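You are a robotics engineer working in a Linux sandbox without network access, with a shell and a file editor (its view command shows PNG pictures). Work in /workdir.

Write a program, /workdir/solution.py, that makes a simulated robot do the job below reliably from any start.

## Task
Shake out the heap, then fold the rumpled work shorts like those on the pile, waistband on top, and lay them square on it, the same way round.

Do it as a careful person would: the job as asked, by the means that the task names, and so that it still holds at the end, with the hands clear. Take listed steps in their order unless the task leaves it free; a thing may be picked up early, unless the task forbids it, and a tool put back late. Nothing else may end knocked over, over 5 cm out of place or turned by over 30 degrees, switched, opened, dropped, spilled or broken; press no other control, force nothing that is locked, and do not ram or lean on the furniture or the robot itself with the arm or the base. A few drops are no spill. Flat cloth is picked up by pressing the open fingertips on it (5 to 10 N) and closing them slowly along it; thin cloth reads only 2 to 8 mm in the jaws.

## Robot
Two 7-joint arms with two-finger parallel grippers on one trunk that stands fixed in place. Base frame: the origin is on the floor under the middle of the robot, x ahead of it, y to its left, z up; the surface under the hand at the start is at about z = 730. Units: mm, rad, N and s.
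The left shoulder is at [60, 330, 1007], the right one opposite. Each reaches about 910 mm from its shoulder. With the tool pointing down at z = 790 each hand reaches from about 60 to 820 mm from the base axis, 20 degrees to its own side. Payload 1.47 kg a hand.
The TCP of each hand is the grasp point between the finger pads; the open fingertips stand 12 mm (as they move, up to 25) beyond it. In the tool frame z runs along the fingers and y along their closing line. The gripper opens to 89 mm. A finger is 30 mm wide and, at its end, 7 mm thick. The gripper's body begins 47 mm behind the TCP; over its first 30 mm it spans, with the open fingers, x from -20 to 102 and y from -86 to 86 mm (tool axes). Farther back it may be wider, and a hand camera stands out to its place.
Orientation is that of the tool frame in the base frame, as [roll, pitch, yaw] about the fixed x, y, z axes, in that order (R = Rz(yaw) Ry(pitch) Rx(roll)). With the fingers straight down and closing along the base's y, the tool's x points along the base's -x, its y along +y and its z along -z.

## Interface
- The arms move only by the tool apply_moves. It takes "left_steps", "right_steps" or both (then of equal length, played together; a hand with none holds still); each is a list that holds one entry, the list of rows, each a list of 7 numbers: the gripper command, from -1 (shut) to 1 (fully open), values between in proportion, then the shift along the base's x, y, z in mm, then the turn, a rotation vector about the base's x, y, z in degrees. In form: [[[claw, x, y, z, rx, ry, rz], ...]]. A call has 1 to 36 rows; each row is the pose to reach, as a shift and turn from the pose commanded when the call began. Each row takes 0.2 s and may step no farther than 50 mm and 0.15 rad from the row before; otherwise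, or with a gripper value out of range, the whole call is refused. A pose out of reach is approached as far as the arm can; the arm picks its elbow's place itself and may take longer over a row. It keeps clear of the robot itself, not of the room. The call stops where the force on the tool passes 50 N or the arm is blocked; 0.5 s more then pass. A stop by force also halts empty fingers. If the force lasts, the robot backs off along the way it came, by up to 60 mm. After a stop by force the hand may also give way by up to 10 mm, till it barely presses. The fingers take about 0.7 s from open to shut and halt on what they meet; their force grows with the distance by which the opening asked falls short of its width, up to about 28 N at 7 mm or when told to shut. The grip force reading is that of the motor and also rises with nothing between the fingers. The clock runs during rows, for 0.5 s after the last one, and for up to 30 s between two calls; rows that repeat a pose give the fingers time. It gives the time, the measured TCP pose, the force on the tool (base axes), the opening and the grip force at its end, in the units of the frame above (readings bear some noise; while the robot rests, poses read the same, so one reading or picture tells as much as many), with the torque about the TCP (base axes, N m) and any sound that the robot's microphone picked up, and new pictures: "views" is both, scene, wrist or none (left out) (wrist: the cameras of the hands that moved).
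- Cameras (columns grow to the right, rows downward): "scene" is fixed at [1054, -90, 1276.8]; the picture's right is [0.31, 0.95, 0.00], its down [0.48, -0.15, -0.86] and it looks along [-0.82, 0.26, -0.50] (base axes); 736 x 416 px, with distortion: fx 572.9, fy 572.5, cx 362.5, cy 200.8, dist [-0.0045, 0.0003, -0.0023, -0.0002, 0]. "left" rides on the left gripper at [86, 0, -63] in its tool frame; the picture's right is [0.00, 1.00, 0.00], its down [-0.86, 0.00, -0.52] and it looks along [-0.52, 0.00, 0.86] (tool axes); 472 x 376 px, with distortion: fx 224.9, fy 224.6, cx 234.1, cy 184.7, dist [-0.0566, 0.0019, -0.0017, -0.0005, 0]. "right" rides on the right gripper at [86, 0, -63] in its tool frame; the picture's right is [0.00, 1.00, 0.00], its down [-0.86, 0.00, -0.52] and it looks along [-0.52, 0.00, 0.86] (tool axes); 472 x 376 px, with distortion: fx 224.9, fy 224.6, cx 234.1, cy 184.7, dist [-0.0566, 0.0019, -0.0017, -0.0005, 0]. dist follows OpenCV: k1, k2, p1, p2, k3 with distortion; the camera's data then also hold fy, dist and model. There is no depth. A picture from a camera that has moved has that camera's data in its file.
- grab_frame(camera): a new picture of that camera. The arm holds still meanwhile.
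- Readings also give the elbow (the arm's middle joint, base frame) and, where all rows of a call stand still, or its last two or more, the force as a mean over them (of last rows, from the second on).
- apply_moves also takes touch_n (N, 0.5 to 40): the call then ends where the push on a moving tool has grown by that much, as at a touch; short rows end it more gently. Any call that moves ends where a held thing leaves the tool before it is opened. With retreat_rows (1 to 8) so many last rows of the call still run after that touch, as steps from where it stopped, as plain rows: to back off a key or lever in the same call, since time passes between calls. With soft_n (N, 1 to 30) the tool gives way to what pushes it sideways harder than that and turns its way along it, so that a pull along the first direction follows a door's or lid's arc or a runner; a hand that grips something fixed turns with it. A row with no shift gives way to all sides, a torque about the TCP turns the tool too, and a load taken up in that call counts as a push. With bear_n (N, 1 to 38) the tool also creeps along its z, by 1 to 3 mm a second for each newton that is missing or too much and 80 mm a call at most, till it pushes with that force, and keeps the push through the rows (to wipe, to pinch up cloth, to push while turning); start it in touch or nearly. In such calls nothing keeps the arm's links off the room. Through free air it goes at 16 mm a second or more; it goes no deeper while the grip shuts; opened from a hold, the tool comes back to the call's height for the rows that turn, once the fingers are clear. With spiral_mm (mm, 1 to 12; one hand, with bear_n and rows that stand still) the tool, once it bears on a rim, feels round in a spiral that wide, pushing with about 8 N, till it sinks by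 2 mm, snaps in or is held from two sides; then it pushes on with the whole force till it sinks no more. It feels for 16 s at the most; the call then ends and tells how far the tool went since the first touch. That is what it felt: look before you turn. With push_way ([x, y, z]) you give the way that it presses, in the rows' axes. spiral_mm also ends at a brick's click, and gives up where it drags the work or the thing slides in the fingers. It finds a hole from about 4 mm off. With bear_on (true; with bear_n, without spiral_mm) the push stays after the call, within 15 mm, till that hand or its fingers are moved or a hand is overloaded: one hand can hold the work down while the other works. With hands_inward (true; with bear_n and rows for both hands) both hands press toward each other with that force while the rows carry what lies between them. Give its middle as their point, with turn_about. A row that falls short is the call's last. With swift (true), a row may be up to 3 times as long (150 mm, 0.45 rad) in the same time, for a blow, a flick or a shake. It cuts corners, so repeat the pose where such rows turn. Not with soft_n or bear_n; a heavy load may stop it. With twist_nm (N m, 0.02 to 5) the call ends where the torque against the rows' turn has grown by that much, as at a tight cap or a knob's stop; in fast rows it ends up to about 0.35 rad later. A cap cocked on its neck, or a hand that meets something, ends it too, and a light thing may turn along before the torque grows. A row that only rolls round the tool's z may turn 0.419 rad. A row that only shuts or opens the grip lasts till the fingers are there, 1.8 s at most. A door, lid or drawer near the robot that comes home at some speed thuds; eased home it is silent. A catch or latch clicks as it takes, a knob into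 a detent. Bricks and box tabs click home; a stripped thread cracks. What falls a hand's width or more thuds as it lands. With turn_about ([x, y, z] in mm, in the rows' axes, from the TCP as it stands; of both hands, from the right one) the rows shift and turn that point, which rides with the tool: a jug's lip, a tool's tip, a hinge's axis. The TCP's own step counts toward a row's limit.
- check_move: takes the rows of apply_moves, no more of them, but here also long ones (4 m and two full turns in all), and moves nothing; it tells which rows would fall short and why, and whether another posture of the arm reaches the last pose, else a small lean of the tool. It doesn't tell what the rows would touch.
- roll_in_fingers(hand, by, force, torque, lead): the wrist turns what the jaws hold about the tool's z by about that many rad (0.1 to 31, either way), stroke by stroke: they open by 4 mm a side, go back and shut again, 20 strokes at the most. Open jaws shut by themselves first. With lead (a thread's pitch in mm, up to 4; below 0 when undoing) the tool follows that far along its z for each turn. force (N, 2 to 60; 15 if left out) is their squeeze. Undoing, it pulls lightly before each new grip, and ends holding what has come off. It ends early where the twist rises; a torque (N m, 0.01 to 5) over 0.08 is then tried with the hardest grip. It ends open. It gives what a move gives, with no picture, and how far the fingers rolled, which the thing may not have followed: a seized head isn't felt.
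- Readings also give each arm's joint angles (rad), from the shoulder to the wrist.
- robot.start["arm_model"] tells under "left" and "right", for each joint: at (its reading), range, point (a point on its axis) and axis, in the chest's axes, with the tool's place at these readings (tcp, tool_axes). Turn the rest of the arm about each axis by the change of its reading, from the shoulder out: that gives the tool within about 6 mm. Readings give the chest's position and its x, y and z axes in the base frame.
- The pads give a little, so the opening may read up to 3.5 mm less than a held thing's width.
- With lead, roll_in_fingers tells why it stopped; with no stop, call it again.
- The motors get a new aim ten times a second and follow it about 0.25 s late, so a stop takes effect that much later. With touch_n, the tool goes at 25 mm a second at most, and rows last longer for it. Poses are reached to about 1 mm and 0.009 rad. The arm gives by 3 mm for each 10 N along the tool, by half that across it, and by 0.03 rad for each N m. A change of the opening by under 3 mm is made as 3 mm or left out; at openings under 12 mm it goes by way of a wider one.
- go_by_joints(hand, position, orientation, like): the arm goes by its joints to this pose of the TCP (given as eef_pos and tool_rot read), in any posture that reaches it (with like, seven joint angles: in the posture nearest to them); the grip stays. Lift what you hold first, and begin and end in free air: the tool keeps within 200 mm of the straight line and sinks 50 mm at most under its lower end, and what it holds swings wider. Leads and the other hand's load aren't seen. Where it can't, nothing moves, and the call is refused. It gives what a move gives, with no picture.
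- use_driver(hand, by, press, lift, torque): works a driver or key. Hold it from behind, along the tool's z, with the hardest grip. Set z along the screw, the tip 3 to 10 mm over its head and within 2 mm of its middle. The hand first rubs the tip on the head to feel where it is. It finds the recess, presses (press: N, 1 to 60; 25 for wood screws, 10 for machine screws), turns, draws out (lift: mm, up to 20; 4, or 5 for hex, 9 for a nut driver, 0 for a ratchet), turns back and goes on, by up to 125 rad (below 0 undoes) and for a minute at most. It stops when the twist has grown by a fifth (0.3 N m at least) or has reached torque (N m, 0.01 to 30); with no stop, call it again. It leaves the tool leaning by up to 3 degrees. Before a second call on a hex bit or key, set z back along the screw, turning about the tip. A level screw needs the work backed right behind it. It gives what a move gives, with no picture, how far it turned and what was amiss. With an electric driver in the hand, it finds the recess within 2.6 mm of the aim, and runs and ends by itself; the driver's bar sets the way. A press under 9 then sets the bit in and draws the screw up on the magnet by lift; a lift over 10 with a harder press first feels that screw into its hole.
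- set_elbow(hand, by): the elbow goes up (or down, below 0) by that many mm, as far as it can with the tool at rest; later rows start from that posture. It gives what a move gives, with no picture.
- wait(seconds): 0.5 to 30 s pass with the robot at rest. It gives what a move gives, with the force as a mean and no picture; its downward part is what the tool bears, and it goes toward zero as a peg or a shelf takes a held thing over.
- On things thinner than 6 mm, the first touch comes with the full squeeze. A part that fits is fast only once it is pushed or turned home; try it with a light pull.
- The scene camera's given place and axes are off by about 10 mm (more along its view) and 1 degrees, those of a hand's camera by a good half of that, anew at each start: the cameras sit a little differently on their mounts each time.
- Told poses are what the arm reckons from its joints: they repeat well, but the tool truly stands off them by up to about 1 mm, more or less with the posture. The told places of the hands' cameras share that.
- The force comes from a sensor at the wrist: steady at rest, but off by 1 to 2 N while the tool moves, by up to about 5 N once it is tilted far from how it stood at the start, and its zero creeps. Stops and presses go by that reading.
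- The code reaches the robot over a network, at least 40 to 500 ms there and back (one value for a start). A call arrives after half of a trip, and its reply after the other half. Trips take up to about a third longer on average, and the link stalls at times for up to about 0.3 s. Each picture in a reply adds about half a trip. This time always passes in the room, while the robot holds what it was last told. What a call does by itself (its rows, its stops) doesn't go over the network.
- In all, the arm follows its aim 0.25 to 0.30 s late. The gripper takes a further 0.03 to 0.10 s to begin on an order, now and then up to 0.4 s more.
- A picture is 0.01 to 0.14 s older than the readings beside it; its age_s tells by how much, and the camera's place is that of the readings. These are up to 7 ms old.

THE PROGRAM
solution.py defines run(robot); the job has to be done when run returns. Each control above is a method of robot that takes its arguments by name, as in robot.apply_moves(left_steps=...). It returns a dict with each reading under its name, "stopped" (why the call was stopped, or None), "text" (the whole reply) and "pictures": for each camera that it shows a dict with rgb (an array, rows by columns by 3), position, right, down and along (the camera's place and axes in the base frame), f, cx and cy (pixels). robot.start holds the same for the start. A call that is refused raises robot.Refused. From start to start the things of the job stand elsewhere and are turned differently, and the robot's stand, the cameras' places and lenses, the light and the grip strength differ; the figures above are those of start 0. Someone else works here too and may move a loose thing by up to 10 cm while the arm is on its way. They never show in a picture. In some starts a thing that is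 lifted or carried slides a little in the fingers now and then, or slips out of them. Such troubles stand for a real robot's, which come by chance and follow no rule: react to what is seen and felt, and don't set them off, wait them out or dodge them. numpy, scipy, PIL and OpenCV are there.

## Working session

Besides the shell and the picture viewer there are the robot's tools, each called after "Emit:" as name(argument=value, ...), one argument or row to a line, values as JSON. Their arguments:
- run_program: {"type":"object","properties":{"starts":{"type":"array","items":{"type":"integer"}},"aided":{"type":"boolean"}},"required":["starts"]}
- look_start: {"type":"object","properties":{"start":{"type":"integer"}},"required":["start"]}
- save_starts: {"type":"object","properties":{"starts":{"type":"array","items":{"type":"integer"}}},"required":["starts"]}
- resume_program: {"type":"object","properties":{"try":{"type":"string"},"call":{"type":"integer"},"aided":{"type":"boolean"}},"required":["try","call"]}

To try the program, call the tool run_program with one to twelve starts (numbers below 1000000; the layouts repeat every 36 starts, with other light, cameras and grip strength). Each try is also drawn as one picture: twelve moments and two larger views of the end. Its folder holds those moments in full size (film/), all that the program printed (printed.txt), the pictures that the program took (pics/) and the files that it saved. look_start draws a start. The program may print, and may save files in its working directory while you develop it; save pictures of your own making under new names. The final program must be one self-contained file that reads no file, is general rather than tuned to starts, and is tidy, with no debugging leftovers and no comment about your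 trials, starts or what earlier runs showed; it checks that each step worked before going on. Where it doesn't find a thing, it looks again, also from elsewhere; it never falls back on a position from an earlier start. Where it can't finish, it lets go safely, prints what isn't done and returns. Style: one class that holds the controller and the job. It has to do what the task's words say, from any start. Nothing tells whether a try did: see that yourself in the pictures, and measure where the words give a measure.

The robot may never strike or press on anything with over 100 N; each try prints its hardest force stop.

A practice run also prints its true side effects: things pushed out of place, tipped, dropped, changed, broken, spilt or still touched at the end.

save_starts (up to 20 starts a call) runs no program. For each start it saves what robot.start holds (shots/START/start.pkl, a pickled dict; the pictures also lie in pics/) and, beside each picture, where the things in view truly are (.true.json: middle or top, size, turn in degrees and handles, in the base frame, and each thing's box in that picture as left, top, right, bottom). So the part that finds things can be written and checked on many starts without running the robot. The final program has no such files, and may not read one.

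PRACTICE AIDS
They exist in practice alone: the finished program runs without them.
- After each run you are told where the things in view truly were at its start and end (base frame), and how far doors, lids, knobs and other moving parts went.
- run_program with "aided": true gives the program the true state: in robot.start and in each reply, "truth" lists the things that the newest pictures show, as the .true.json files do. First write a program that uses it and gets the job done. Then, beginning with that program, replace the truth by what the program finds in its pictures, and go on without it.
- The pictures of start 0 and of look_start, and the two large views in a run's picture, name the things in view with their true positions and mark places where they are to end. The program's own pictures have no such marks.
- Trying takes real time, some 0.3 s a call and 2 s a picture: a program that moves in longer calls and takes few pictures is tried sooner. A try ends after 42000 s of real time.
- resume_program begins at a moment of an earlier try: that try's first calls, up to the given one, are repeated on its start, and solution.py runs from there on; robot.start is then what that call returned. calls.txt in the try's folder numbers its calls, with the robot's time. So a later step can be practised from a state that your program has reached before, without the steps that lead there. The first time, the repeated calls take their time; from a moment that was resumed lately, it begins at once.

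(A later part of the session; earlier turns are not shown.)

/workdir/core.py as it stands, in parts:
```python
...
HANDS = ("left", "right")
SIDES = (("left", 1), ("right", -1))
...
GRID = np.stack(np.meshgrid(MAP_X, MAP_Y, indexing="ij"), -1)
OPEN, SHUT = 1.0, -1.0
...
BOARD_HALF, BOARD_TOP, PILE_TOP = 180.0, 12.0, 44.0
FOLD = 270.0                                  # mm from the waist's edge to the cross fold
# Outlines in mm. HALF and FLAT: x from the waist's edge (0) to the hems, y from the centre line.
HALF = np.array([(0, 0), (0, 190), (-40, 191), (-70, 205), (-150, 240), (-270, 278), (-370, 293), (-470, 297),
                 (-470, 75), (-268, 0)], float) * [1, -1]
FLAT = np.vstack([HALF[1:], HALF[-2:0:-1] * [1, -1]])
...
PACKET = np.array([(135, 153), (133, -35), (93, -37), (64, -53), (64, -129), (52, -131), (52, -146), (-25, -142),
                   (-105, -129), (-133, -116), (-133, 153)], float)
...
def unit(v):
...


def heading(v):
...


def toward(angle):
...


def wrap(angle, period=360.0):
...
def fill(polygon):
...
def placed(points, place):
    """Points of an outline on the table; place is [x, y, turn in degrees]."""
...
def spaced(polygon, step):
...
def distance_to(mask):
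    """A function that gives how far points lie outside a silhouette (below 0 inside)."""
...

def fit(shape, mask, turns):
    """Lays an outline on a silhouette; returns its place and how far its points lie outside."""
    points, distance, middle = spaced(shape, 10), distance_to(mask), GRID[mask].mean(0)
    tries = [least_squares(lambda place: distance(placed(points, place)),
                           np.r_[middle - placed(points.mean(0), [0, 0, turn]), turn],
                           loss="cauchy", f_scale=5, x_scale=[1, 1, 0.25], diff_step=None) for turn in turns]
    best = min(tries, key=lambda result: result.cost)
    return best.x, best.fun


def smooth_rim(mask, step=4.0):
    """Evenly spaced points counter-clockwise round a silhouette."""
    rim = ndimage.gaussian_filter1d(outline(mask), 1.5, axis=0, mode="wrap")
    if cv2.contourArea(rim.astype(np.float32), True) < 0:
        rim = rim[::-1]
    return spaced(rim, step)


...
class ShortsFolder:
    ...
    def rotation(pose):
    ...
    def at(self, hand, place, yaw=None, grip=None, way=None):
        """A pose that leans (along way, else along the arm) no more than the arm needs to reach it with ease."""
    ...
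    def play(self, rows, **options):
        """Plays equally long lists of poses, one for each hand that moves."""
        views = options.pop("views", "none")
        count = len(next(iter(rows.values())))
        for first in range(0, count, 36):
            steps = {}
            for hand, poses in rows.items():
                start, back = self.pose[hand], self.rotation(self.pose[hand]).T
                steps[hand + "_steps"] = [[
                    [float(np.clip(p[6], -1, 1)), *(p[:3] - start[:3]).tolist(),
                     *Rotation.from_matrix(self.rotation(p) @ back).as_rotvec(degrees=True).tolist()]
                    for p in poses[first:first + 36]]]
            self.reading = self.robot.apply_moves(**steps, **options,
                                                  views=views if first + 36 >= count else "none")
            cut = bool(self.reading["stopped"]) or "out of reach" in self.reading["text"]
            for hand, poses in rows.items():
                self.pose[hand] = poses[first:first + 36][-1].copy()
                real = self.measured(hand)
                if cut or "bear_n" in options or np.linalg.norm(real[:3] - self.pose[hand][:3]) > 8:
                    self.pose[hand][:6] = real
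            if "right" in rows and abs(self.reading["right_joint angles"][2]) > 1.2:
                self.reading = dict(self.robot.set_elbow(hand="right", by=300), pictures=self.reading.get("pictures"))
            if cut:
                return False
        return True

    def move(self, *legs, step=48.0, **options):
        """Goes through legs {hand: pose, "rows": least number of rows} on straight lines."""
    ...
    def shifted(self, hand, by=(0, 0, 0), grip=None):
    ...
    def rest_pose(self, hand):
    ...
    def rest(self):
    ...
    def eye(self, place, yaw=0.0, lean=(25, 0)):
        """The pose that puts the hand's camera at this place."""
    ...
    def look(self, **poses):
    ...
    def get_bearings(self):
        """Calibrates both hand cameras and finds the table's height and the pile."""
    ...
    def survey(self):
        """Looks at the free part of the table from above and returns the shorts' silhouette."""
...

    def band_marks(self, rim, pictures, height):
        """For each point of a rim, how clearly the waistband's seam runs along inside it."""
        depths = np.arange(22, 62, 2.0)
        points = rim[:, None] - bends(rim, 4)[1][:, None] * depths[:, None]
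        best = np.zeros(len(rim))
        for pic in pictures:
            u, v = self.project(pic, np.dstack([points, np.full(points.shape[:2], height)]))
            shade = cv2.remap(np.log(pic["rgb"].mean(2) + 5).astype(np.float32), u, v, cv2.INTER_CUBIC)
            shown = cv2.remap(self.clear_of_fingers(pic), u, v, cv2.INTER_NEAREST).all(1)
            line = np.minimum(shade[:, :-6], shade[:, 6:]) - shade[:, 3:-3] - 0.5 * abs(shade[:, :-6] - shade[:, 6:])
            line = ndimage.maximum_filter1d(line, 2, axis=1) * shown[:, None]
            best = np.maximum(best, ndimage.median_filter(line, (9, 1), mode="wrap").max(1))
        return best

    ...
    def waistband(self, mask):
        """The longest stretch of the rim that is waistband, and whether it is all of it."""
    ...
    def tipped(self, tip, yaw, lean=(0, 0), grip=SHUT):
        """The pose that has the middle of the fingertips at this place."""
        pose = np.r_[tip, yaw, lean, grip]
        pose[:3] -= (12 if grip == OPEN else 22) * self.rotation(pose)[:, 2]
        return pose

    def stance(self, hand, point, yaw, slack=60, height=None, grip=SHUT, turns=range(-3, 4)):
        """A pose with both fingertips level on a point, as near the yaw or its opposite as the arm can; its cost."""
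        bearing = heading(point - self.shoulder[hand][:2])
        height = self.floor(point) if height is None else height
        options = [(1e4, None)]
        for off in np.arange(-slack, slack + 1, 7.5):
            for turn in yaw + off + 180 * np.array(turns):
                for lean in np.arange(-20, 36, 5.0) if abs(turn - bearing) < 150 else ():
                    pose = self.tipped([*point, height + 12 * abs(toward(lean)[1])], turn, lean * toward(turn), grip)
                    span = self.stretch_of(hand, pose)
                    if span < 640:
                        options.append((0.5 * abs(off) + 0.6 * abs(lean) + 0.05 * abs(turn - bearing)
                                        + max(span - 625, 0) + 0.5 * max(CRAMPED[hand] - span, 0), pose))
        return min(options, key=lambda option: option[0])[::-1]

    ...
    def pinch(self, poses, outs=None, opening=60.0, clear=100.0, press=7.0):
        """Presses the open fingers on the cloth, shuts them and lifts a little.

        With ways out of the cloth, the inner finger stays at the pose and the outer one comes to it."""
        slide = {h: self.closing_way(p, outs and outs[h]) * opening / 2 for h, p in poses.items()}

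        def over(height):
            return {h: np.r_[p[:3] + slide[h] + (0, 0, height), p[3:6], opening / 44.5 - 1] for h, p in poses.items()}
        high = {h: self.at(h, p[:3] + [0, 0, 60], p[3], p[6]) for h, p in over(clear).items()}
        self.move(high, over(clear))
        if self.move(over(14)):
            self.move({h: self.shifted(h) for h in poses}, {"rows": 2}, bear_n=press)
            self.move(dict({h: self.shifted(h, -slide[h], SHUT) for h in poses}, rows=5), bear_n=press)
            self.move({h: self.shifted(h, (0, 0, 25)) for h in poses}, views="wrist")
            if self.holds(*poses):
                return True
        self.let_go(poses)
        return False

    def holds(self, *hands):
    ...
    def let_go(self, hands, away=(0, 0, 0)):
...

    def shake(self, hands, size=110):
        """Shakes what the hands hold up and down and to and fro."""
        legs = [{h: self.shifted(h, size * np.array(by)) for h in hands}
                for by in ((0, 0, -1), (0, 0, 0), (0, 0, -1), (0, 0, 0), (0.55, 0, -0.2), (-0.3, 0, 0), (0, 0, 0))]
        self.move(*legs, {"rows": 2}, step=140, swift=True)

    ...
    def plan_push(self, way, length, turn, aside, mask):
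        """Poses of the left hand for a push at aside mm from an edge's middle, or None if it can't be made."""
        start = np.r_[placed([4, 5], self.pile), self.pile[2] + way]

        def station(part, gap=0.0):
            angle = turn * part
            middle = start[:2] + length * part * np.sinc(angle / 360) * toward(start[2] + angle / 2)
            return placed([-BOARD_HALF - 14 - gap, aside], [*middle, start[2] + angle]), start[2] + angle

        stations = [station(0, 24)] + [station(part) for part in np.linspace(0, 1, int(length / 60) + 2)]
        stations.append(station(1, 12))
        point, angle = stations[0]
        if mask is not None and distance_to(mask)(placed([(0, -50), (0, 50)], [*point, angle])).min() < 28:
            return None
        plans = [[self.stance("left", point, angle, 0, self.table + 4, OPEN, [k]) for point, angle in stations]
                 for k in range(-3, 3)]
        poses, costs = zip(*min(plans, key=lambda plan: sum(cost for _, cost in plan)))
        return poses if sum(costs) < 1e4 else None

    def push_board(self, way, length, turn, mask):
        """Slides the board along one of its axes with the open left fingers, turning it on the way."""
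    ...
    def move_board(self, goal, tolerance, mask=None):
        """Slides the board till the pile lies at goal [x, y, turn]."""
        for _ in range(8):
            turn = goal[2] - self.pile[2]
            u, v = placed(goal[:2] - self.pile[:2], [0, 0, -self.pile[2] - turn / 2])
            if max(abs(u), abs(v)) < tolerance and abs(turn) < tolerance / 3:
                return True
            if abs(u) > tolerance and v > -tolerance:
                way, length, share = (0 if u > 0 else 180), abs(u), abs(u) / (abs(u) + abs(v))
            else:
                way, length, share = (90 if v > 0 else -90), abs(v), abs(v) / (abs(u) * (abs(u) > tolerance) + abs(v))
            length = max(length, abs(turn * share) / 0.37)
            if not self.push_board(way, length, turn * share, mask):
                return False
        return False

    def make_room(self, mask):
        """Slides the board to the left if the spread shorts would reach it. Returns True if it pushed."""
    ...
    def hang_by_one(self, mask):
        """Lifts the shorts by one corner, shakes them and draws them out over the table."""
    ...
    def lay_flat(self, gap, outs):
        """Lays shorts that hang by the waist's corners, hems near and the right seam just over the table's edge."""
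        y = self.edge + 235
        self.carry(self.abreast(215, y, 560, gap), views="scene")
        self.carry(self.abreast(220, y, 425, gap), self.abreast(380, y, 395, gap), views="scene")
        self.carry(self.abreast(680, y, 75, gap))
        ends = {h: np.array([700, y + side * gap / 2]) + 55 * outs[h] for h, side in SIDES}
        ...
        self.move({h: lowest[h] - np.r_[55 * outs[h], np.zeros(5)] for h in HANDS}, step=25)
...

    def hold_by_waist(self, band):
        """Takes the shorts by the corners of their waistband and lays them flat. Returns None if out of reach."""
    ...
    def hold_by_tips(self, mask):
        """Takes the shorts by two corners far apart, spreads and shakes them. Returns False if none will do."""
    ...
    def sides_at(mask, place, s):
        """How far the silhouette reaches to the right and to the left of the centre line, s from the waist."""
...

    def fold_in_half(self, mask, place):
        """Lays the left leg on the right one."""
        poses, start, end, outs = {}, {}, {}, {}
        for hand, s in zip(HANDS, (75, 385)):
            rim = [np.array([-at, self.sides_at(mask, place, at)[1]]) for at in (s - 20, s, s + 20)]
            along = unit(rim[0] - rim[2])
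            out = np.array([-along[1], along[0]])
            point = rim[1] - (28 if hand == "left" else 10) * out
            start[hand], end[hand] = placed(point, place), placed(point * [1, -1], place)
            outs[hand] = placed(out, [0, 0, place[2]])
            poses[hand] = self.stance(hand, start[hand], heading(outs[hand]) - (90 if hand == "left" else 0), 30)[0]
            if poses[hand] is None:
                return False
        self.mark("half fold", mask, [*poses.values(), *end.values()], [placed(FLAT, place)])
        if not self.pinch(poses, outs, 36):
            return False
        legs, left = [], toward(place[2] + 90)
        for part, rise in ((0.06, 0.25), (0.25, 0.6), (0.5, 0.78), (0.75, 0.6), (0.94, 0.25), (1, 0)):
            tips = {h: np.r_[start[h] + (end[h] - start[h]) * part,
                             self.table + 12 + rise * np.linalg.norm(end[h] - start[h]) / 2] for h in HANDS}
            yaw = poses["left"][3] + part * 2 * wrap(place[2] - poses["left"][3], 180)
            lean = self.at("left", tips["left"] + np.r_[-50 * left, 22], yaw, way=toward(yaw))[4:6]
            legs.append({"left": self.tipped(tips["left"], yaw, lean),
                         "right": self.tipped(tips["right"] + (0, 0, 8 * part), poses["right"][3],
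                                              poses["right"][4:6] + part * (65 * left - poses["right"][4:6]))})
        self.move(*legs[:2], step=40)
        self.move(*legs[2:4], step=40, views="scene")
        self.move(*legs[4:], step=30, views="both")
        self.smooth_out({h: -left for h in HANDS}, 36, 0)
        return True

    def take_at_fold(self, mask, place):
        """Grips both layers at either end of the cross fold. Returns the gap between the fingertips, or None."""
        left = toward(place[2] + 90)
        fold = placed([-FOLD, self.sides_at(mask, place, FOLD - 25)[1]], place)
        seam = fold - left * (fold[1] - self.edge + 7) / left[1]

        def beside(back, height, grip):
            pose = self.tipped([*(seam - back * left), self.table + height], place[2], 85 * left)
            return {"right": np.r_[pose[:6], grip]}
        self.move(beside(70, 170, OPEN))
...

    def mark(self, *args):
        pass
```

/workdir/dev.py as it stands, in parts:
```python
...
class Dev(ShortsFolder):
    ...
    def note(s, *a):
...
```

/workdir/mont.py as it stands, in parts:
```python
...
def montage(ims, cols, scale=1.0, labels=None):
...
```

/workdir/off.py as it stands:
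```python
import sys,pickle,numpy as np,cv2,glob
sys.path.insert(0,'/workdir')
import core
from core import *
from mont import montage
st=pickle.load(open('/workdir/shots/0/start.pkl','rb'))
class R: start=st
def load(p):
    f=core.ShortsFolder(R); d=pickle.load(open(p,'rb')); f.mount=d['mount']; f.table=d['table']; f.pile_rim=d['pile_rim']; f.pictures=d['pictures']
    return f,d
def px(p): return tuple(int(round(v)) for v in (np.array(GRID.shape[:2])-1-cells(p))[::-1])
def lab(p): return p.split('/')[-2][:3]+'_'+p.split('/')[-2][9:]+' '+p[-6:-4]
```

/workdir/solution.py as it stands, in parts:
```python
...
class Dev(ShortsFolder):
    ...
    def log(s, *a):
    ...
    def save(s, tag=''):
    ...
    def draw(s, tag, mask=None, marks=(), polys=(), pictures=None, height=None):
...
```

```bash
cd /workdir && python3 -c "
import cv2,glob
from mont import montage
ims=[]
for s,k in ((0,6),(1,5),(4,5),(35,5)):
    ims.append(cv2.imread('runs/017_start%d/top_%02d.png'%(s,k))[110:400,400:590])
cv2.imwrite('tmp/a.png',montage(ims,4,1.9))
"
```

```text
(no output)
```

View /workdir/tmp/a.png

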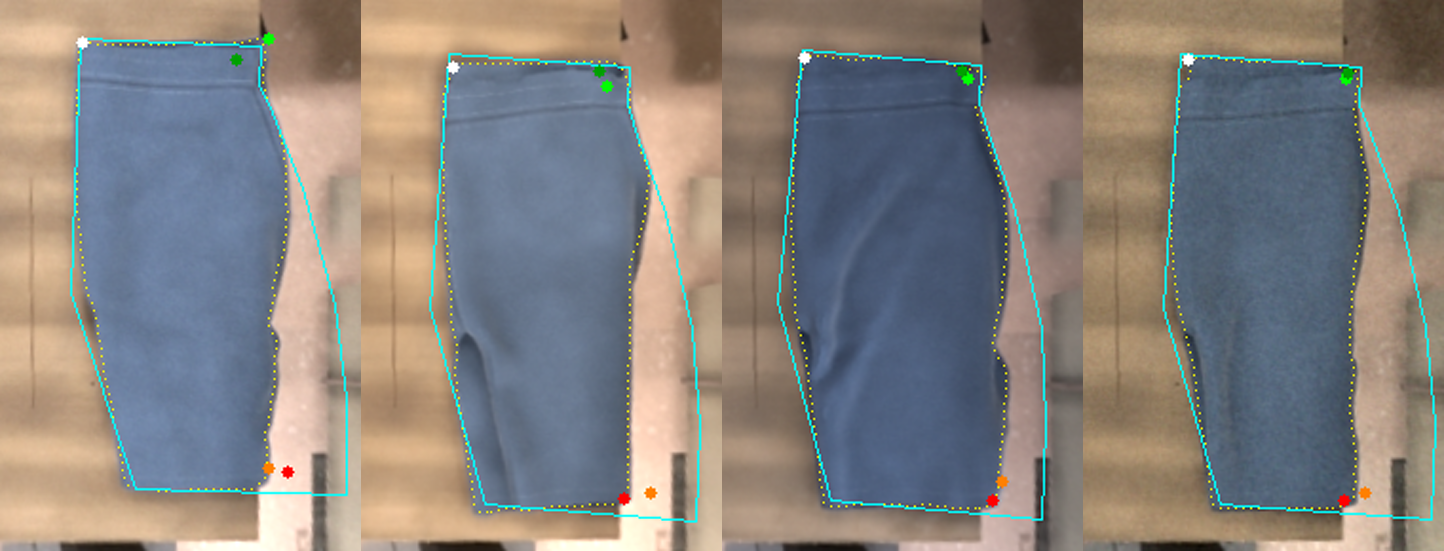

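```bash
cd /workdir && sed -i '1i import sys; sys.path.insert(0,"/workdir")' tmp/f1.py && python3 tmp/f1.py; sed -n '/== half fold/,/saved half/p' runs/017_start4/log.txt | cut -c1-230
```

```text
017_0 05 730.9 [747.3 161.1   2.3] crotch [480. 150.] [ 3.9  7.3  8.8 21.6] [747.0, 160.0, 731.0] 755.0 [[268, 415, 742], [296, -98, 668], [755, -38, 733], [739, 349, 738]]
017_1 04 730.1 [726.4 158.8   1.1] crotch [458. 154.] [ 2.3  5.6 11.  31.1] [727.0, 161.0, 732.0] 756.0 [[264, -88, 678], [243, 440, 745], [716, 339, 731], [723, -22, 744]]
017_12 07 730.6 [741.5 146.2   1.5] crotch [474. 139.] [ 2.9  7.7 11.7 25.5] [743.0, 151.0, 732.0] 757.0 [[288, -97, 655], [270, 419, 742], [736, 340, 737], [745, -9, 735]]
017_31 07 730.2 [ 7.367e+02  1.358e+02 -2.000e-01] crotch [469. 137.] [ 2.1  7.3  9.7 18.2] [737.0, 135.0, 732.0] 758.0 [[280, -96, 644], [266, 431, 744], [724, 318, 741], [731, -47, 735]]
017_35 04 729.9 [7.225e+02 1.532e+02 6.000e-01] crotch [454. 150.] [ 1.8  5.9 10.7 26.2] [725.0, 154.0, 732.0] 757.0 [[262, -91, 690], [242, 443, 745], [714, 337, 736], [718, -23, 739]]
017_4 04 730.5 [7.302e+02 1.566e+02 3.000e-01] crotch [462. 155.] [ 2.5  5.8 10.1 24.6] [732.0, 158.0, 732.0] 758.0 [[271, -93, 667], [255, 448, 747], [730, 347, 738], [726, -23, 739]]
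017_5 08 730.1 [743.7 126.5   1.5] crotch [476. 120.] [ 1.8  6.4 10.9 22.3] [744.0, 119.0, 732.0] 757.0 [[285, -89, 626], [264, 404, 744], [729, 305, 744], [731, -43, 737]]
017_6 04 730.9 [746.9 152.1   3.5] crotch [479. 136.] [ 3.5  7.6  9.5 19.3] [746.0, 161.0, 732.0] 756.0 [[314, -95, 630], [268, 420, 747], [726, 349, 735], [756, -26, 735]]
017_8 05 730.6 [ 7.721e+02  1.581e+02 -4.000e-01] crotch [504. 160.] [ 2.4  5.9  9.4 24.7] [771.0, 157.0, 732.0] 758.0 [[309, -90, 689], [300, 461, 747], [773, 347, 739], [767, -21, 742]]
017_9 06 729.6 [742.9 130.9   1. ] crotch [475. 126.] [ 2.2  9.2 13.5 26.9] [744.0, 131.0, 732.0] 758.0 [[287, -87, 639], [286, 392, 737], [729, 318, 739], [738, -38, 735]]
== half fold [[644, 338, 752, -21, 0, 0, -1], [341, 428, 755, 82, 5, 35, -1], [646, -24], [346, -130]]
#65 apply  t194.2 r8 l[650, 355, 852] F[0.3, 0.1, -0.3] w36.0/0 e326 q[-0.1, 0.1, -0.5] r[340, 429, 855] F[-0.2, -0.3, 1.1] w35.5/0 e-96 q[0.5, -0.4, -0.1]
#66 apply  t195.8 r6 l[650, 354, 766] F[0.2, 0.3, 0.0] w36.0/0 e326 q[-0.1, 0.1, -0.5] r[340, 428, 768] F[-0.3, -0.1, 1.0] w35.5/0 e-82 q[0.4, -0.5, -0.1]
#67 apply {'bear_n': 7.0} t197.4 r13 l[651, 354, 757] F[-0.2, 0.5, 1.0] w36.0/0 e326 q[-0.1, 0.1, -0.5] r[340, 432, 764] F[-0.7, -0.1, 0.8] w35.5/0 e-79 q[0.4, -0.5, -0.1]
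#68 apply {'bear_n': 7.0} t199.4 r22 l[645, 340, 757] F[-0.2, 2.1, 6.4] w6.4/5 e321 q[-0.1, 0.1, -0.4] r[342, 435, 762] F[0.2, -1.4, 4.4] w1.9/28 e-77 q[0.4, -0.5, -0.1]
#69 apply  t201.2 r25 l[643, 338, 778] F[-0.3, 0.4, -0.2] w3.2/28 e321 q[-0.1, 0.1, -0.4] r[341, 435, 784] F[0.6, -0.7, 0.9] w1.9/28 e-80 q[0.4, -0.4, -0.1]
#70 apply  t203.9 r39 l[644, 246, 869] F[-0.2, 0.4, -0.2] w3.2/28 e292 q[-0.1, 0.1, -0.1] r[340, 283, 928] F[0.1, -0.6, 0.6] w1.9/28 e-232 q[0.8, -0.4, -0.2]
#71 apply  t207.4 r39 l[645, 67, 869] F[-0.8, 0.2, -0.3] w3.2/28 e228 q[-0.1, 0.1, 0.6] r[343, -6, 928] F[0.4, -0.1, 0.6] w1.9/27 e-543 q[1.6, -0.6, -0.7]
#72 set_e {'hand': 'right', 'by': 300} t210.6 r33 r[344, -5, 928] F[0.0, 0.4, 0.8] w1.9/28 e-407 q[2.3, 1.4, -2.1] right hand out of reach, approached as far as the arm can: row 1
#73 apply  t213.2 r33 l[642, -27, 763] F[-3.4, 0.2, 4.9] w3.2/28 e164 q[-0.2, 0.0, 1.0] r[346, -150, 757] F[2.1, 1.3, 1.7] w1.9/28 e-185 q[2.2, 1.7, -2.9]
#74 set_e {'hand': 'right', 'by': 300} t215.5 r31 r[346, -150, 756] F[2.6, 1.3, 1.9] w1.9/28 e-285 q[2.7, 1.5, -2.9] right hand out of reach, approached as far as the arm can: row 1
#75 apply  t218.5 r36 l[649, -43, 760] F[0.7, 1.0, 0.7] w36.5/1 e156 q[-0.2, 0.0, 1.0] r[345, -150, 756] F[-0.9, -0.3, 0.9] w36.5/0 e-285 q[2.7, 1.5, -2.9]
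#76 set_e {'hand': 'right', 'by': 300} t219.7 r15 r[345, -150, 756] F[-0.8, -0.4, 1.2] w36.5/0 e-285 q[2.7, 1.5, -2.9] right hand out of reach, approached as far as the arm can: row 1
#77 apply  t222.5 r38 l[649, -89, 810] F[0.7, 0.3, -0.2] w36.5/0 e146 q[-0.2, 0.0, 1.1] r[345, -195, 806] F[-1.0, -0.3, 1.3] w36.5/0 e-299 q[2.3, 1.3, -2.7]
#78 set_e {'hand': 'right', 'by': 300} t224.2 r8 r[345, -195, 806] F[-1.0, -0.2, 1.4] w36.5/0 e-298 q[2.3, 1.3, -2.7] right hand out of reach, approached as far as the arm can: row 1
#79 apply  t227.1 r4 l[649, -89, 876] F[0.3, -0.3, -0.6] w36.5/0 e171 q[-0.1, 0.1, 1.0] r[345, -195, 877] F[0.6, -0.6, -0.2] w36.5/0 e-346 q[2.6, -0.1, -0.9]
#80 set_e {'hand': 'right', 'by': 300} t228.4 r2 r[345, -195, 877] F[0.7, -0.3, -0.7] w36.5/0 e-346 q[2.6, -0.1, -0.9] right hand out of reach, approached as far as the arm can: row 1
#81 apply  t231.9 r4 r[478, -261, 1047] F[0.3, -0.3, 0.2] w88.8/0 e-364 q[2.6, -0.1, 0.3]
#82 set_e {'hand': 'right', 'by': 300} t233.2 r2 r[478, -260, 1046] F[0.1, -0.3, -0.2] w88.8/0 e-366 q[2.6, -0.1, 0.3] right hand out of reach, approached as far as the arm can: row 1
#83 go_by {'hand': 'right'} t237.4 r5 r[480, -260, 1050] F[0.3, -0.2, 0.3] w88.8/0 e-329 q[0.0, 0.0, 0.2]
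#84 apply  t240.3 r4 l[562, 172, 1135] F[0.5, 0.3, -0.5] w88.8/0 e332 q[-0.2, -0.1, 0.4]
#85 apply  t242.9 r4 l[345, 172, 1149] F[0.7, 0.3, -0.4] w88.8/0 e407 q[-0.1, -0.1, 0.6]
== saved half call 85 [499.0, -4.0, 730.0] [595.0, 674.0, 766.0] [594. 673.  10.]
```

```bash
cd /workdir && cp core.py tmp/core017.py && tail -12 runs/017_start8/log.txt | cut -c1-250; cat tmp/dry2.py; cat runs/016_start1/solution.py | sed -n '/^def run/,$p'
```

```text
#72 apply  t190.7 r3 r[480, -261, 1048] F[0.2, 0.0, -1.0] w88.8/0 e-322 q[0.2, 0.0, 0.1]
#73 apply  t195.3 r6 l[564, 173, 1139] F[-0.2, -0.2, -0.1] w88.8/0 e332 q[-0.2, -0.1, 0.3]
#74 apply  t197.3 r3 l[347, 174, 1153] F[-0.2, -0.4, 0.1] w88.8/0 e407 q[-0.1, -0.0, 0.5]
== saved  call 74 [536.0, 161.0, 733.0] [508.0, 689.0, 766.0] [509. 690.  -8.]
== flat fit [ 7.721e+02  1.589e+02 -5.000e-01] [ 3.1 10.9 34.3 51.6] {'name': 'blue work shorts', 'centre': [536.0, 161.0, 733.0], 'corners': [[300.0, 461.0, 747.0], [307.0, -103.0, 694.0], [772.0, -24.0, 735.0], [773.0, 347.0, 739.0]], 'top_z': 758.
== half fold [[687, 341, 753, -25, 0, 0, -1], [386, 434, 756, 78, 7, 34, -1], [684, -22], [384, -122]]
#75 apply  t202.5 r6 l[695, 357, 852] F[-0.6, -0.6, -0.3] w35.5/0 e289 q[-0.4, 0.3, -0.7] r[386, 435, 856] F[0.6, 0.1, -0.4] w36.0/0 e-85 q[0.4, -0.4, -0.1]
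#76 apply  t203.7 r4 l[695, 358, 766] F[-0.2, -0.3, -0.3] w35.5/0 e289 q[-0.4, 0.4, -0.7] r[386, 434, 769] F[0.6, 0.0, -1.0] w36.0/0 e-75 q[0.4, -0.4, -0.1]
#77 apply {'bear_n': 7.0} t205.0 r12 l[695, 357, 758] F[-0.1, -0.2, 0.5] w35.5/0 e288 q[-0.4, 0.4, -0.7] r[387, 440, 761] F[0.9, -0.2, -0.7] w36.0/0 e-70 q[0.4, -0.4, -0.1]
#78 apply {'bear_n': 7.0} t206.7 r23 l[688, 343, 758] F[-1.1, 1.8, 6.0] w7.2/3 e281 q[-0.4, 0.4, -0.7] r[392, 445, 760] F[2.8, -1.5, 4.3] w3.1/27 e-67 q[0.4, -0.4, -0.2]
#79 apply  t208.1 r19 l[688, 341, 778] F[-0.3, -0.2, -0.2] w0.0/15 e283 q[-0.4, 0.3, -0.7] r[388, 444, 778] F[1.0, -0.2, -0.9] w1.9/28 e-69 q[0.4, -0.4, -0.1] stopped in row 1 (left hand): the held thing left the tool; the commanded pose is now the m
#80 apply  t210.6 r16 l[687, 341, 899] F[-0.3, -0.6, 0.0] w43.9/0 e290 q[-0.4, 0.3, -0.6] r[389, 445, 899] F[0.6, 0.1, -0.9] w43.9/0 e-88 q[0.3, -0.5, 0.1]
import sys; sys.path.insert(0,'/workdir'); sys.path.insert(0,'/workdir/tmp')
from dry import *
f.edge=-77; f.variant=dict(waist=sys.argv[1],fold=sys.argv[2]); f.pile=np.array([600.,720,0]); f.mark=lambda *a: print('MARK',a[0])
place = np.array([745., 156, 0]); flat = fill(placed(FLAT, place))
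print(f.hold_by_waist(np.linspace([745, -20], [745, 360], 95)))
f.rest(); print(f.fold_in_half(flat, place)); f.rest()
g=f.take_at_fold(fill(placed(HALF, place)), place); print(g)
f.pile = np.array([420., 430, -15]); f.drape_on_pile(*g); f.rest()
if len(sys.argv)>3:
    f.pile=np.array([600.,720,0]); print(f.hold_by_tips(d['mask'])); f.rest(); f.hang_by_one(d['mask'])
def run(robot):
    s = Air(robot)
    n = int(os.getcwd().split('start')[-1])
    s.variant = dict(waist='D' if n % 2 else 'A', fold='across' if n % 2 else 'along')
    s.get_bearings(); m = s.survey(); home = s.pile.copy(); s.note('edge', s.edge, home.round())
    if n in (4, 7):
        s.pile = np.array([600., 720, 0]); s.table += 140
        place = np.array([745., 156, 0]); flat = fill(placed(FLAT, place))
        s.hold_by_waist(np.linspace([745, -20], [745, 360], 95))
        s.rest(); s.fold_in_half(flat, place); s.rest()
        s.table -= 140
        p = s.pinch; s.pinch = lambda poses, *a, **k: p({h: q+[0, 0, 140, 0, 0, 0, 0] for h, q in poses.items()})
        gap, inset = s.take_at_fold(fill(placed(HALF, place)), place)
        s.move({'right': s.shifted('right', (0, 0, 140))})
        s.pile = np.array([420., 430, -15]); mv = s.move
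        def skip(*legs, **k):
            s.move = mv; return mv(*legs[1:], **k)
        s.move = skip
        s.drape_on_pile(gap, inset)
        s.rest()
    else:
        s.make_room(m); s.note('room', s.pile.round(), s.robot.pile['centre'])
        s.note(s.move_board(np.array([420., 570, -15]), 20, m), s.pile.round(), s.robot.pile['centre'])
        s.note(s.move_board(home, 12, m), s.pile.round(), s.robot.pile['centre'])
        s.rest()
```

```bash
cd /workdir && python3 - <<'E'
import re
s=open('core.py').read()
def rep(a,b):
    global s
    assert s.count(a)==1,(s.count(a),a)
    s=s.replace(a,b)
rep(s[s.index('def fit(shape'):s.index('def smooth_rim')], '''def fit(shape, mask, turns, edge=-np.inf):
    """Lays an outline on a silhouette; returns its place and how far its points on the table lie outside."""
    points, distance, middle = spaced(shape, 10), distance_to(mask), GRID[mask].mean(0)
    tries = []
    for turn in turns:
        place = np.r_[middle - placed(points.mean(0), [0, 0, turn]), turn]
        for _ in range(3):
            kept = points[placed(points, place)[:, 1] > edge + 12]
            result = least_squares(lambda p: distance(placed(kept, p)), place,
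                                   loss="cauchy", f_scale=5, x_scale=[1, 1, 0.25])
            place = result.x
        tries.append(result)
    best = min(tries, key=lambda result: result.cost)
    return best.x, best.fun


''')
rep('''FOLD = 270.0                                  # mm from the waist's edge to the cross fold
''','''HOLD_AT, HOLD_WIDTH = 245.0, 264.0            # mm from the waist's edge to the grips at the cross fold; width there
''')
rep('abs(self.reading["right_joint angles"][2]) > 1.2','self.reading["right_elbow"][1] < -440')
rep('(12 if grip == OPEN else 22)','(12 if grip == OPEN else 24)')
rep('grip=SHUT, turns=range(-3, 4)):','grip=SHUT, turns=range(-3, 4), least_lean=-20):')
rep('np.arange(-20, 36, 5.0)','np.arange(least_lean, 36, 5.0)')
rep('rows=5), bear_n=press)','rows=5), {"rows": 2}, bear_n=press)')
rep('''self.table + 4, OPEN, [k]) for point, angle in stations]
                 for k in range(-3, 3)]''','''self.table + 4, OPEN, [k], -20 if k % 2 else 20)
                  for point, angle in stations] for k in range(-3, 3)]''')
rep(s[s.index('            if abs(u) > tolerance and v > -tolerance'):s.index('        return False\n\n    def make_room')],
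'''            pushes = [(90 if v > 0 else -90, abs(v)), (0 if u > 0 else 180, abs(u))]
            pushes = [push for push in pushes if push[1] > tolerance] or [max(pushes, key=lambda push: push[1])]
            for way, length in pushes:
                share = turn * length / sum(push[1] for push in pushes)
                if self.push_board(way, max(length, abs(share) / 0.37), share, mask):
                    break
            else:
                return False
''')
rep('''    def band_marks(''','''    def feel_table(self, mask):
        """Touches a bare spot of the table to learn its height."""
        spots = np.array([(x, y) for x in (320, 520, 700) for y in (40, 180, 320)], float)
        spot = spots[np.argmax(distance_to(mask)(spots))]
        low, high = (self.stance("left", spot, 0, 0, self.table + height, turns=[0])[0] for height in (-15, 25))
        self.move({"left": self.at("left", high[:3] + (0, 0, 150), 0, SHUT)}, {"left": high})
        if not self.move({"left": low}, step=10, touch_n=4):
            self.table = self.pose["left"][2] + 24 * self.rotation(self.pose["left"])[2, 2]
        self.move({"left": self.shifted("left", (0, 0, 170))})

    def band_marks(''')
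rep('y = self.edge + 235','y = self.edge + 245')
rep('''    def shake(self''','''    def pat(self, spots, floor):
        """Presses the cloth flat at spots (point, yaw) with the left fingers; returns how thick it is there."""
        thick = []
        for point, yaw in spots:
            low = self.stance("left", point, yaw, 15, floor - 12)[0]
            low[6] = 0.25
            self.move({"left": np.r_[self.pose["left"][:2], low[2] + 85, self.pose["left"][3:]]},
                      {"left": low + [0, 0, 85, 0, 0, 0, 0]}, {"left": low + [0, 0, 32, 0, 0, 0, 0]})
            self.move({"left": low}, step=8, touch_n=7)
            thick.append(self.pose["left"][2] - low[2] - 12)
        self.move({"left": self.shifted("left", (0, 0, 120))})
        return np.array(thick)

    def shake(self''')
rep(s[s.index('    def fold_in_half'):s.index('    def mark(')], '''    def fold_in_half(self, mask, place):
        """Lays the left leg on the right one."""
        poses, start, end, outs = {}, {}, {}, {}
        for hand, s in zip(HANDS, (self.variant["s"], 385)):
            rim = [np.array([-at, self.sides_at(mask, place, at)[1]]) for at in (s - 20, s, s + 20)]
            along = unit(rim[0] - rim[2])
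            out = np.array([-along[1], along[0]])
            point = rim[1] - (self.variant["inset"] if hand == "left" else 12) * out
            start[hand], end[hand] = placed(point, place), placed(point * [1, -1], place)
            outs[hand] = placed(out, [0, 0, place[2]])
            poses[hand] = self.stance(hand, start[hand], heading(outs[hand]) - (90 if hand == "left" else 0), 30)[0]
            if poses[hand] is None:
                return False
        self.mark("half fold", mask, [*poses.values(), *end.values()], [placed(FLAT, place)])
        if not self.pinch(poses, outs, 40):
            return False
        legs, left = [], toward(place[2] + 90)
        yaws = {"left": 2 * wrap(place[2] - poses["left"][3], 180), "right": 0}
        for part, rise in self.variant["arc"]:
            legs.append({})
            for h in HANDS:
                tip = np.r_[start[h] + (end[h] - start[h]) * part,
                            self.table + 12 + rise * np.linalg.norm(end[h] - start[h]) / 2]
                yaw = poses[h][3] + part * yaws[h]
                lean = self.at(h, tip + (0, 0, 24), yaw, way=toward(yaw) if h == "left" else None)[4:6]
                legs[-1][h] = self.tipped(tip, yaw, lean)
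        self.move(*legs[:2], step=40)
        self.move(legs[2], step=40, views="scene")
        self.move(legs[3], step=40)
        self.move(*legs[4:], step=25, views="both")
        held = self.holds(*HANDS)
        self.move(dict({h: self.shifted(h, grip=-0.1) for h in HANDS}, rows=3), {"rows": 2},
                  dict({h: self.shifted(h, np.r_[-self.variant["sweep"] * left, 4], -0.1) for h in HANDS}, rows=3),
                  {h: self.shifted(h, np.r_[-(self.variant["sweep"] + 15) * left, 60], -0.1) for h in HANDS}, views="wrist")
        return held

    def take_at_fold(self, mask, place):
        """Grips both layers at either end of the cross fold. Returns the gap between the fingertips, or None."""
        left, inset = toward(place[2] + 90), 24
        fold = placed([-HOLD_AT, self.sides_at(mask, place, HOLD_AT - 15)[1]], place)
        pose = self.stance("left", fold - inset * left, place[2], 0, turns=[0])[0]
        pull = max(self.edge - self.variant["over"] + HOLD_WIDTH - fold[1], 0)
        seam = fold - left * (fold[1] - self.edge + 6) / left[1]
        self.mark("z", mask, [pose, seam, [pull, 0]], [placed(HALF, place)])
        if not self.pinch({"left": pose}, {"left": left}, 44, press=8):
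            return None
        self.move({"left": pose + np.r_[pull * left, 14, np.zeros(4)]}, step=15)

        def beside(back, height, grip):
            pose = self.tipped([*(seam - back * left), self.table + height], place[2], 85 * left)
            return {"right": np.r_[pose[:6], grip]}
        self.move(beside(80, 170, 0.5))
        self.move(beside(80, 0, 0.5), views="wrist")
        self.move(beside(0, 0, 0.5), step=25, views="wrist")
        self.move(dict(beside(0, 4, SHUT), rows=5), {"rows": 2}, views="wrist")
        if not self.holds(*HANDS):
            return None
        return np.linalg.norm(fold - seam) + pull - inset, inset

    def drape_on_pile(self, gap, inset):
        """Lets both ends hang from the cross fold and draws them onto the pile, the legs underneath."""
        turn = heading(self.pose["right"][4:6]) - 90
        yaw = self.pose["left"][3] - turn
        here = (self.pose["left"][:3] + 24 * self.rotation(self.pose["left"])[:, 2])[:2]

        def hold(point, angle, height, low=0.0):
            left = toward(angle + 90)
            return {"left": self.tipped([*point, height], yaw + angle, -self.variant["lean"] * low * left),
                    "right": self.tipped([*(point - (gap - 1) * left), height], angle, (85 - 25 * low) * left)}

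        def over(u, height, low):
            return hold(placed([u, 151 - inset], self.pile), self.pile[2], self.table + PILE_TOP + height, low)
        self.move(hold(here, turn, self.table + 40), hold(here, turn, self.table + 370), step=35, views="both")
        self.shake(HANDS, 60)
        self.move(over(200, 290, 0), {"rows": 3}, views="both")
        self.move(over(200, 212, 0), over(110, 200, 0), step=20, views="both")
        self.move(over(10, 115, 0.4), step=20, views="both")
        self.move(over(-70, 40, 0.9), over(-110, 15, 1), step=15, views="both")
        held = self.holds(*HANDS)
        out = {h: np.r_[side * toward(self.pile[2] + 90), 0] for h, side in SIDES}
        self.move(dict({h: self.shifted(h, (0, 0, 4), -0.6) for h in HANDS}, rows=3), {"rows": 2})
        self.move({h: self.shifted(h, 50 * out[h]) for h in HANDS}, step=15, views="both")
        self.move({h: self.shifted(h, 90 * out[h] + (0, 0, 150)) for h in HANDS})
        return held

''')
open('core.py','w').write(s)
E
cat > exp.py <<'E'

SPOT = np.array([450., 425, -12])
def final(s, tag):
    pile = s.pile.copy()
    side = s.look(right=s.eye([*placed([0, -330], pile), s.table+190], pile[2]+90, 85*toward(pile[2]+90)))['right']
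    cv2.imwrite('side_%s.png' % tag, side['rgb'][..., ::-1])
    s.move({'right': s.rest_pose('right')})
    s.pictures = [s.look(left=s.eye([*(pile[:2]+shift), s.table+z], 0, lean))['left'] for shift, lean, z in (((-60, 0), (15, 0), 400), ((60, -40), (0, 5), 400))]
    s.draw(tag, None, [], [placed(PACKET, pile)], height=s.table+52)
    t = s.robot.truth; loc = lambda p: np.r_[placed(np.array(p[:2])-pile[:2], [0, 0, -pile[2]]), p[2]-774].round().astype(int).tolist()
    s.log('==', tag, 'top', t['top_z']-774, 'corners', [loc(p) for p in t['corners']], 'own', [loc(p) for p in t['own_corners']], 'neck', loc(t['neck']))

def variant(n):
    arcs = [((0.06, 0.25), (0.25, 0.6), (0.5, 0.78), (0.75, 0.6), (0.94, 0.25), (1, 0)), ((0.06, 0.28), (0.25, 0.66), (0.5, 0.86), (0.75, 0.76), (0.94, 0.4), (1, 0))]
    return dict(waist='DA'[n % 2], s=(75, 100)[n//2 % 2], inset=(28, 20)[n % 3 == 0], arc=arcs[n % 4 in (1, 2)], sweep=(0, 25)[n//6], over=(22, 30)[n//3 % 2], lean=(55, 0)[n % 3 == 2], pat=n % 4 < 2)

def run(robot):
    s = Dev(robot)
    n = int(os.getcwd().split('start')[-1])
    s.variant = variant(n % 12)
    s.get_bearings(); m = s.survey(); home = s.pile.copy(); t = s.table; s.feel_table(m); s.log('==', s.variant, t, s.table, s.edge, home.round()); s.save()
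    lays, last = 0, None
    for k in range(10):
        if s.make_room(m): m = s.survey()
        band, whole = s.waistband(m)
        laid = s.hold_by_waist(band) if whole else None
        if laid is not None: last = 'waist'
        elif last != 'pair' and s.hold_by_tips(m): last = 'pair'
        else: s.hang_by_one(m); last = 'one'
        m = s.survey(); s.save()
        if laid:
            lays += 1
            place, misfit = fit(FLAT, m, [0], s.edge); q = np.percentile(abs(misfit), [50, 80, 90, 100])
            s.log('== flat fit', place.round(1), q.round(1), s.robot.truth)
            if q[2] < 12+3*lays and 200 < placed([-245, 0], place)[1]-s.edge < 256:
                ok = s.fold_in_half(m, place); m = s.survey(); s.save('half')
                if ok: break
    else:
        s.draw('end', m); print('not unfolded'); return
    place, misfit = fit(HALF, m, [0], s.edge); s.log('== half fit', place.round(1), np.percentile(abs(misfit), [50, 80, 90, 100]).round(1), s.robot.truth)
    s.draw('half', m, [], [placed(HALF, place)])
    if s.variant['pat']:
        s.log('== pats', s.pat([(placed(p, place), place[2]+yaw) for p, yaw in (((-20, -155), 0), ((-55, -16), 90), ((-165, -16), 90))], s.table).round(1))
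        m = s.survey(); s.save('patted')
        place, misfit = fit(HALF, m, [0], s.edge); s.log('== half fit', place.round(1), np.percentile(abs(misfit), [50, 80, 90, 100]).round(1), s.robot.truth)
        s.draw('patted', m, [], [placed(HALF, place)])
    pics = s.pictures
    ok = s.move_board(SPOT, 15, m); s.rest(); s.pictures = pics; s.save('board %s' % ok)
    if ok:
        grip = s.take_at_fold(m, place)
        if grip:
            s.log('== held', s.drape_on_pile(*grip)); final(s, 'final'); s.save('draped')
            s.log('== pats', s.pat([(placed(p, s.pile), s.pile[2]+yaw) for p, yaw in (((-116, -80), 0), ((-116, 10), 0), ((-116, 110), 0), ((-40, 136), 90), ((85, 136), 90), ((115, -5), 0))], s.table+PILE_TOP).round(1))
            final(s, 'patted'); s.rest(); s.save('patted')
        else:
            s.let_go(['left']); s.move({'right': s.shifted('right', grip=OPEN), 'rows': 3}); s.move({'right': s.shifted('right', (0, -80, 0))}, {'right': s.shifted('right', (0, -80, 200))})
    s.log('== home', s.move_board(home, 12)); s.rest()
    print('rounds', k+1, 'real', round(time.time()-s.robot.t0))
E
cat tmp/dry.py; grep -n "class Air" -A12 runs/016_start1/solution.py
```

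```text
# dry run with a fake robot: checks for crashes and row limits
import sys,os; sys.path.insert(0,'/workdir')
from off import *
import runpy
from scipy.spatial.transform import Rotation as Rot
S=runpy.run_path('/workdir/solution.py')
os.makedirs('/workdir/tmp/dry_start0',exist_ok=True); os.chdir('/workdir/tmp/dry_start0'); open('log.txt','w')
d=pickle.load(open('/workdir/runs/010_start1/top_03.pkl','rb'))
class Fake:
    start=st
    class Refused(Exception): pass
    def __init__(s): s.r=dict(st); s.r['pictures']={h:d['pictures'][0] for h in HANDS}
    def apply_moves(s,**kw):
        s.r=dict(s.r)
        for h in HANDS:
            if h+'_steps' not in kw: continue
            rows=np.array(kw[h+'_steps'][0]); assert len(rows)<=36
            k=3 if kw.get('swift') else 1
            P=np.vstack([[0,0,0],rows[:,1:4]]); Q=Rot.from_rotvec(np.vstack([[0,0,0],rows[:,4:]]),degrees=True)
            assert np.linalg.norm(np.diff(P,axis=0),axis=1).max()<=50*k; assert (Q[1:]*Q[:-1].inv()).magnitude().max()<=0.15*k
            s.r[h+'_eef_pos']=(np.array(s.r[h+'_eef_pos'])+P[-1]).tolist()
            s.r[h+'_tool_rot']=(Q[-1]*Rot.from_euler('xyz',s.r[h+'_tool_rot'])).as_euler('xyz').tolist(); s.r[h+'_width']=5
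            s.r[h+'_joint angles']=[0,0,0,0,0,0,np.radians(f.pose[h][3]-heading(f.pose[h][:3]-f.shoulder[h]))*(1 if h=='left' else -1)]
            s.r['t']+=0.2*len(rows); s.r['text']=''
        return s.r
f=S['Dev'](Fake()); f.rest(); f.mount=d['mount']; f.pile_rim=d['pile_rim']; f.pile=fit(PACKET,fill(d['pile_rim']),[0])[0]; f.pictures=d['pictures']
play=f.play
def p2(rows,**o):
    n=len(next(iter(rows.values())))
    c=min(f.clearance({h:rows[h][i] if h in rows else f.pose[h] for h in HANDS}) for i in range(n))
    sp=max(f.stretch_of(h,p) for h in rows for p in rows[h])
    print(n,{h:rows[h][-1].round().astype(int).tolist() for h in rows},'clear',round(c),'span',round(sp)); return play(rows,**o)
f.play=p2
if __name__=='__main__':
    print(f.spread(d['mask'])); f.survey(); f.pictures=d['pictures']
    print(S['half_fold'](f,fill(placed(FLAT,np.array([525,400,90]))))); f.survey()
    print(S['drape'](f,fill(placed(HALF*[1,-1],np.array([525,400,90]))),0)); S['final'](f)
920:class Air(Dev):
921-    def pinch(s, poses, outs=None, opening=60., clear=100., press=7.):
922-        s.move({h: p+[0, 0, 100, 0, 0, 0, 0] for h, p in poses.items()}); s.move(poses, views='scene'); return True
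923-    def holds(s, *h): return True
924-    def smooth_out(s, outs, opening=45., press=0): super().smooth_out(outs, opening, 0)
925-    def mark(s, tag, mask, poses=(), polys=()): s.log('==', tag, [np.round(p).astype(int).tolist() for p in poses])
926-
927-def run(robot):
928-    s = Air(robot)
929-    n = int(os.getcwd().split('start')[-1])
930-    s.variant = dict(waist='D' if n % 2 else 'A', fold='across' if n % 2 else 'along')
931-    s.get_bearings(); m = s.survey(); home = s.pile.copy(); s.note('edge', s.edge, home.round())
932-    if n in (4, 7):
```

```bash
cd /workdir && cat > tmp/air.py <<'E'

class Air(Dev):
    def pinch(s, poses, outs=None, opening=60., clear=100., press=7.):
        s.move({h: p+[0, 0, 100, 0, 0, 0, 0] for h, p in poses.items()}); s.move(poses); return True
    def holds(s, *h): return True
    def smooth_out(s, outs, opening=45., press=0): super().smooth_out(outs, opening, 0)
    def mark(s, tag, mask, poses=(), polys=()): s.log('==', tag, [np.round(p).astype(int).tolist() for p in poses])
    def play(s, rows, **o):
        if o.get('views') != 'wrist' or not s.looking: o['views'] = 'none'
        return super().play(rows, **o)
    def look(s, **k):
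        s.looking = True; r = super().look(**k); s.looking = False; return r
    looking = False

def run(robot):
    s = Air(robot)
    n = int(os.getcwd().split('start')[-1])
    s.variant = variant(n % 12)
    s.get_bearings(); m = s.survey(); home = s.pile.copy(); t = s.table; s.feel_table(m); s.note('table', round(t, 1), round(s.table, 1), s.edge, home.round())
    if n in (4, 7, 8):
        s.make_room(m)
        s.pile = np.array([600., 720, 0]); s.table += 140
        place = np.array([735., 168, 0]); flat = fill(placed(FLAT, place))
        s.rest(); s.fold_in_half(flat, place); s.rest()
        gap, inset = s.take_at_fold(fill(placed(HALF, place)), place)
        s.table -= 140
        s.pile = SPOT.copy(); mv = s.move
        def skip(*legs, **k):
            s.move = mv; return mv(*legs[1:], **k)
        s.move = skip
        s.drape_on_pile(gap, inset)
        pile = s.pile
        s.look(right=s.eye([*placed([0, -330], pile), s.table+190], pile[2]+90, 85*toward(pile[2]+90)))
        s.move({'right': s.rest_pose('right')})
        s.pat([(placed(p, s.pile), s.pile[2]+yaw) for p, yaw in (((-116, -80), 0), ((-116, 10), 0), ((-116, 110), 0), ((-40, 136), 90), ((85, 136), 90), ((115, -5), 0))], s.table+PILE_TOP+30)
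        s.rest()
    else:
        s.make_room(m); s.note('room', s.pile.round(), s.robot.pile['centre'])
        s.note(s.move_board(np.array([450., 570, -12]), 15, m), s.pile.round(), s.robot.pile['centre'])
        s.note(s.move_board(home, 12, m), s.pile.round(), s.robot.pile['centre'])
        s.rest()
E
cat core.py dev.py exp.py tmp/air.py > solution.py; python3 -m py_compile solution.py
```

```text
(no output)
```

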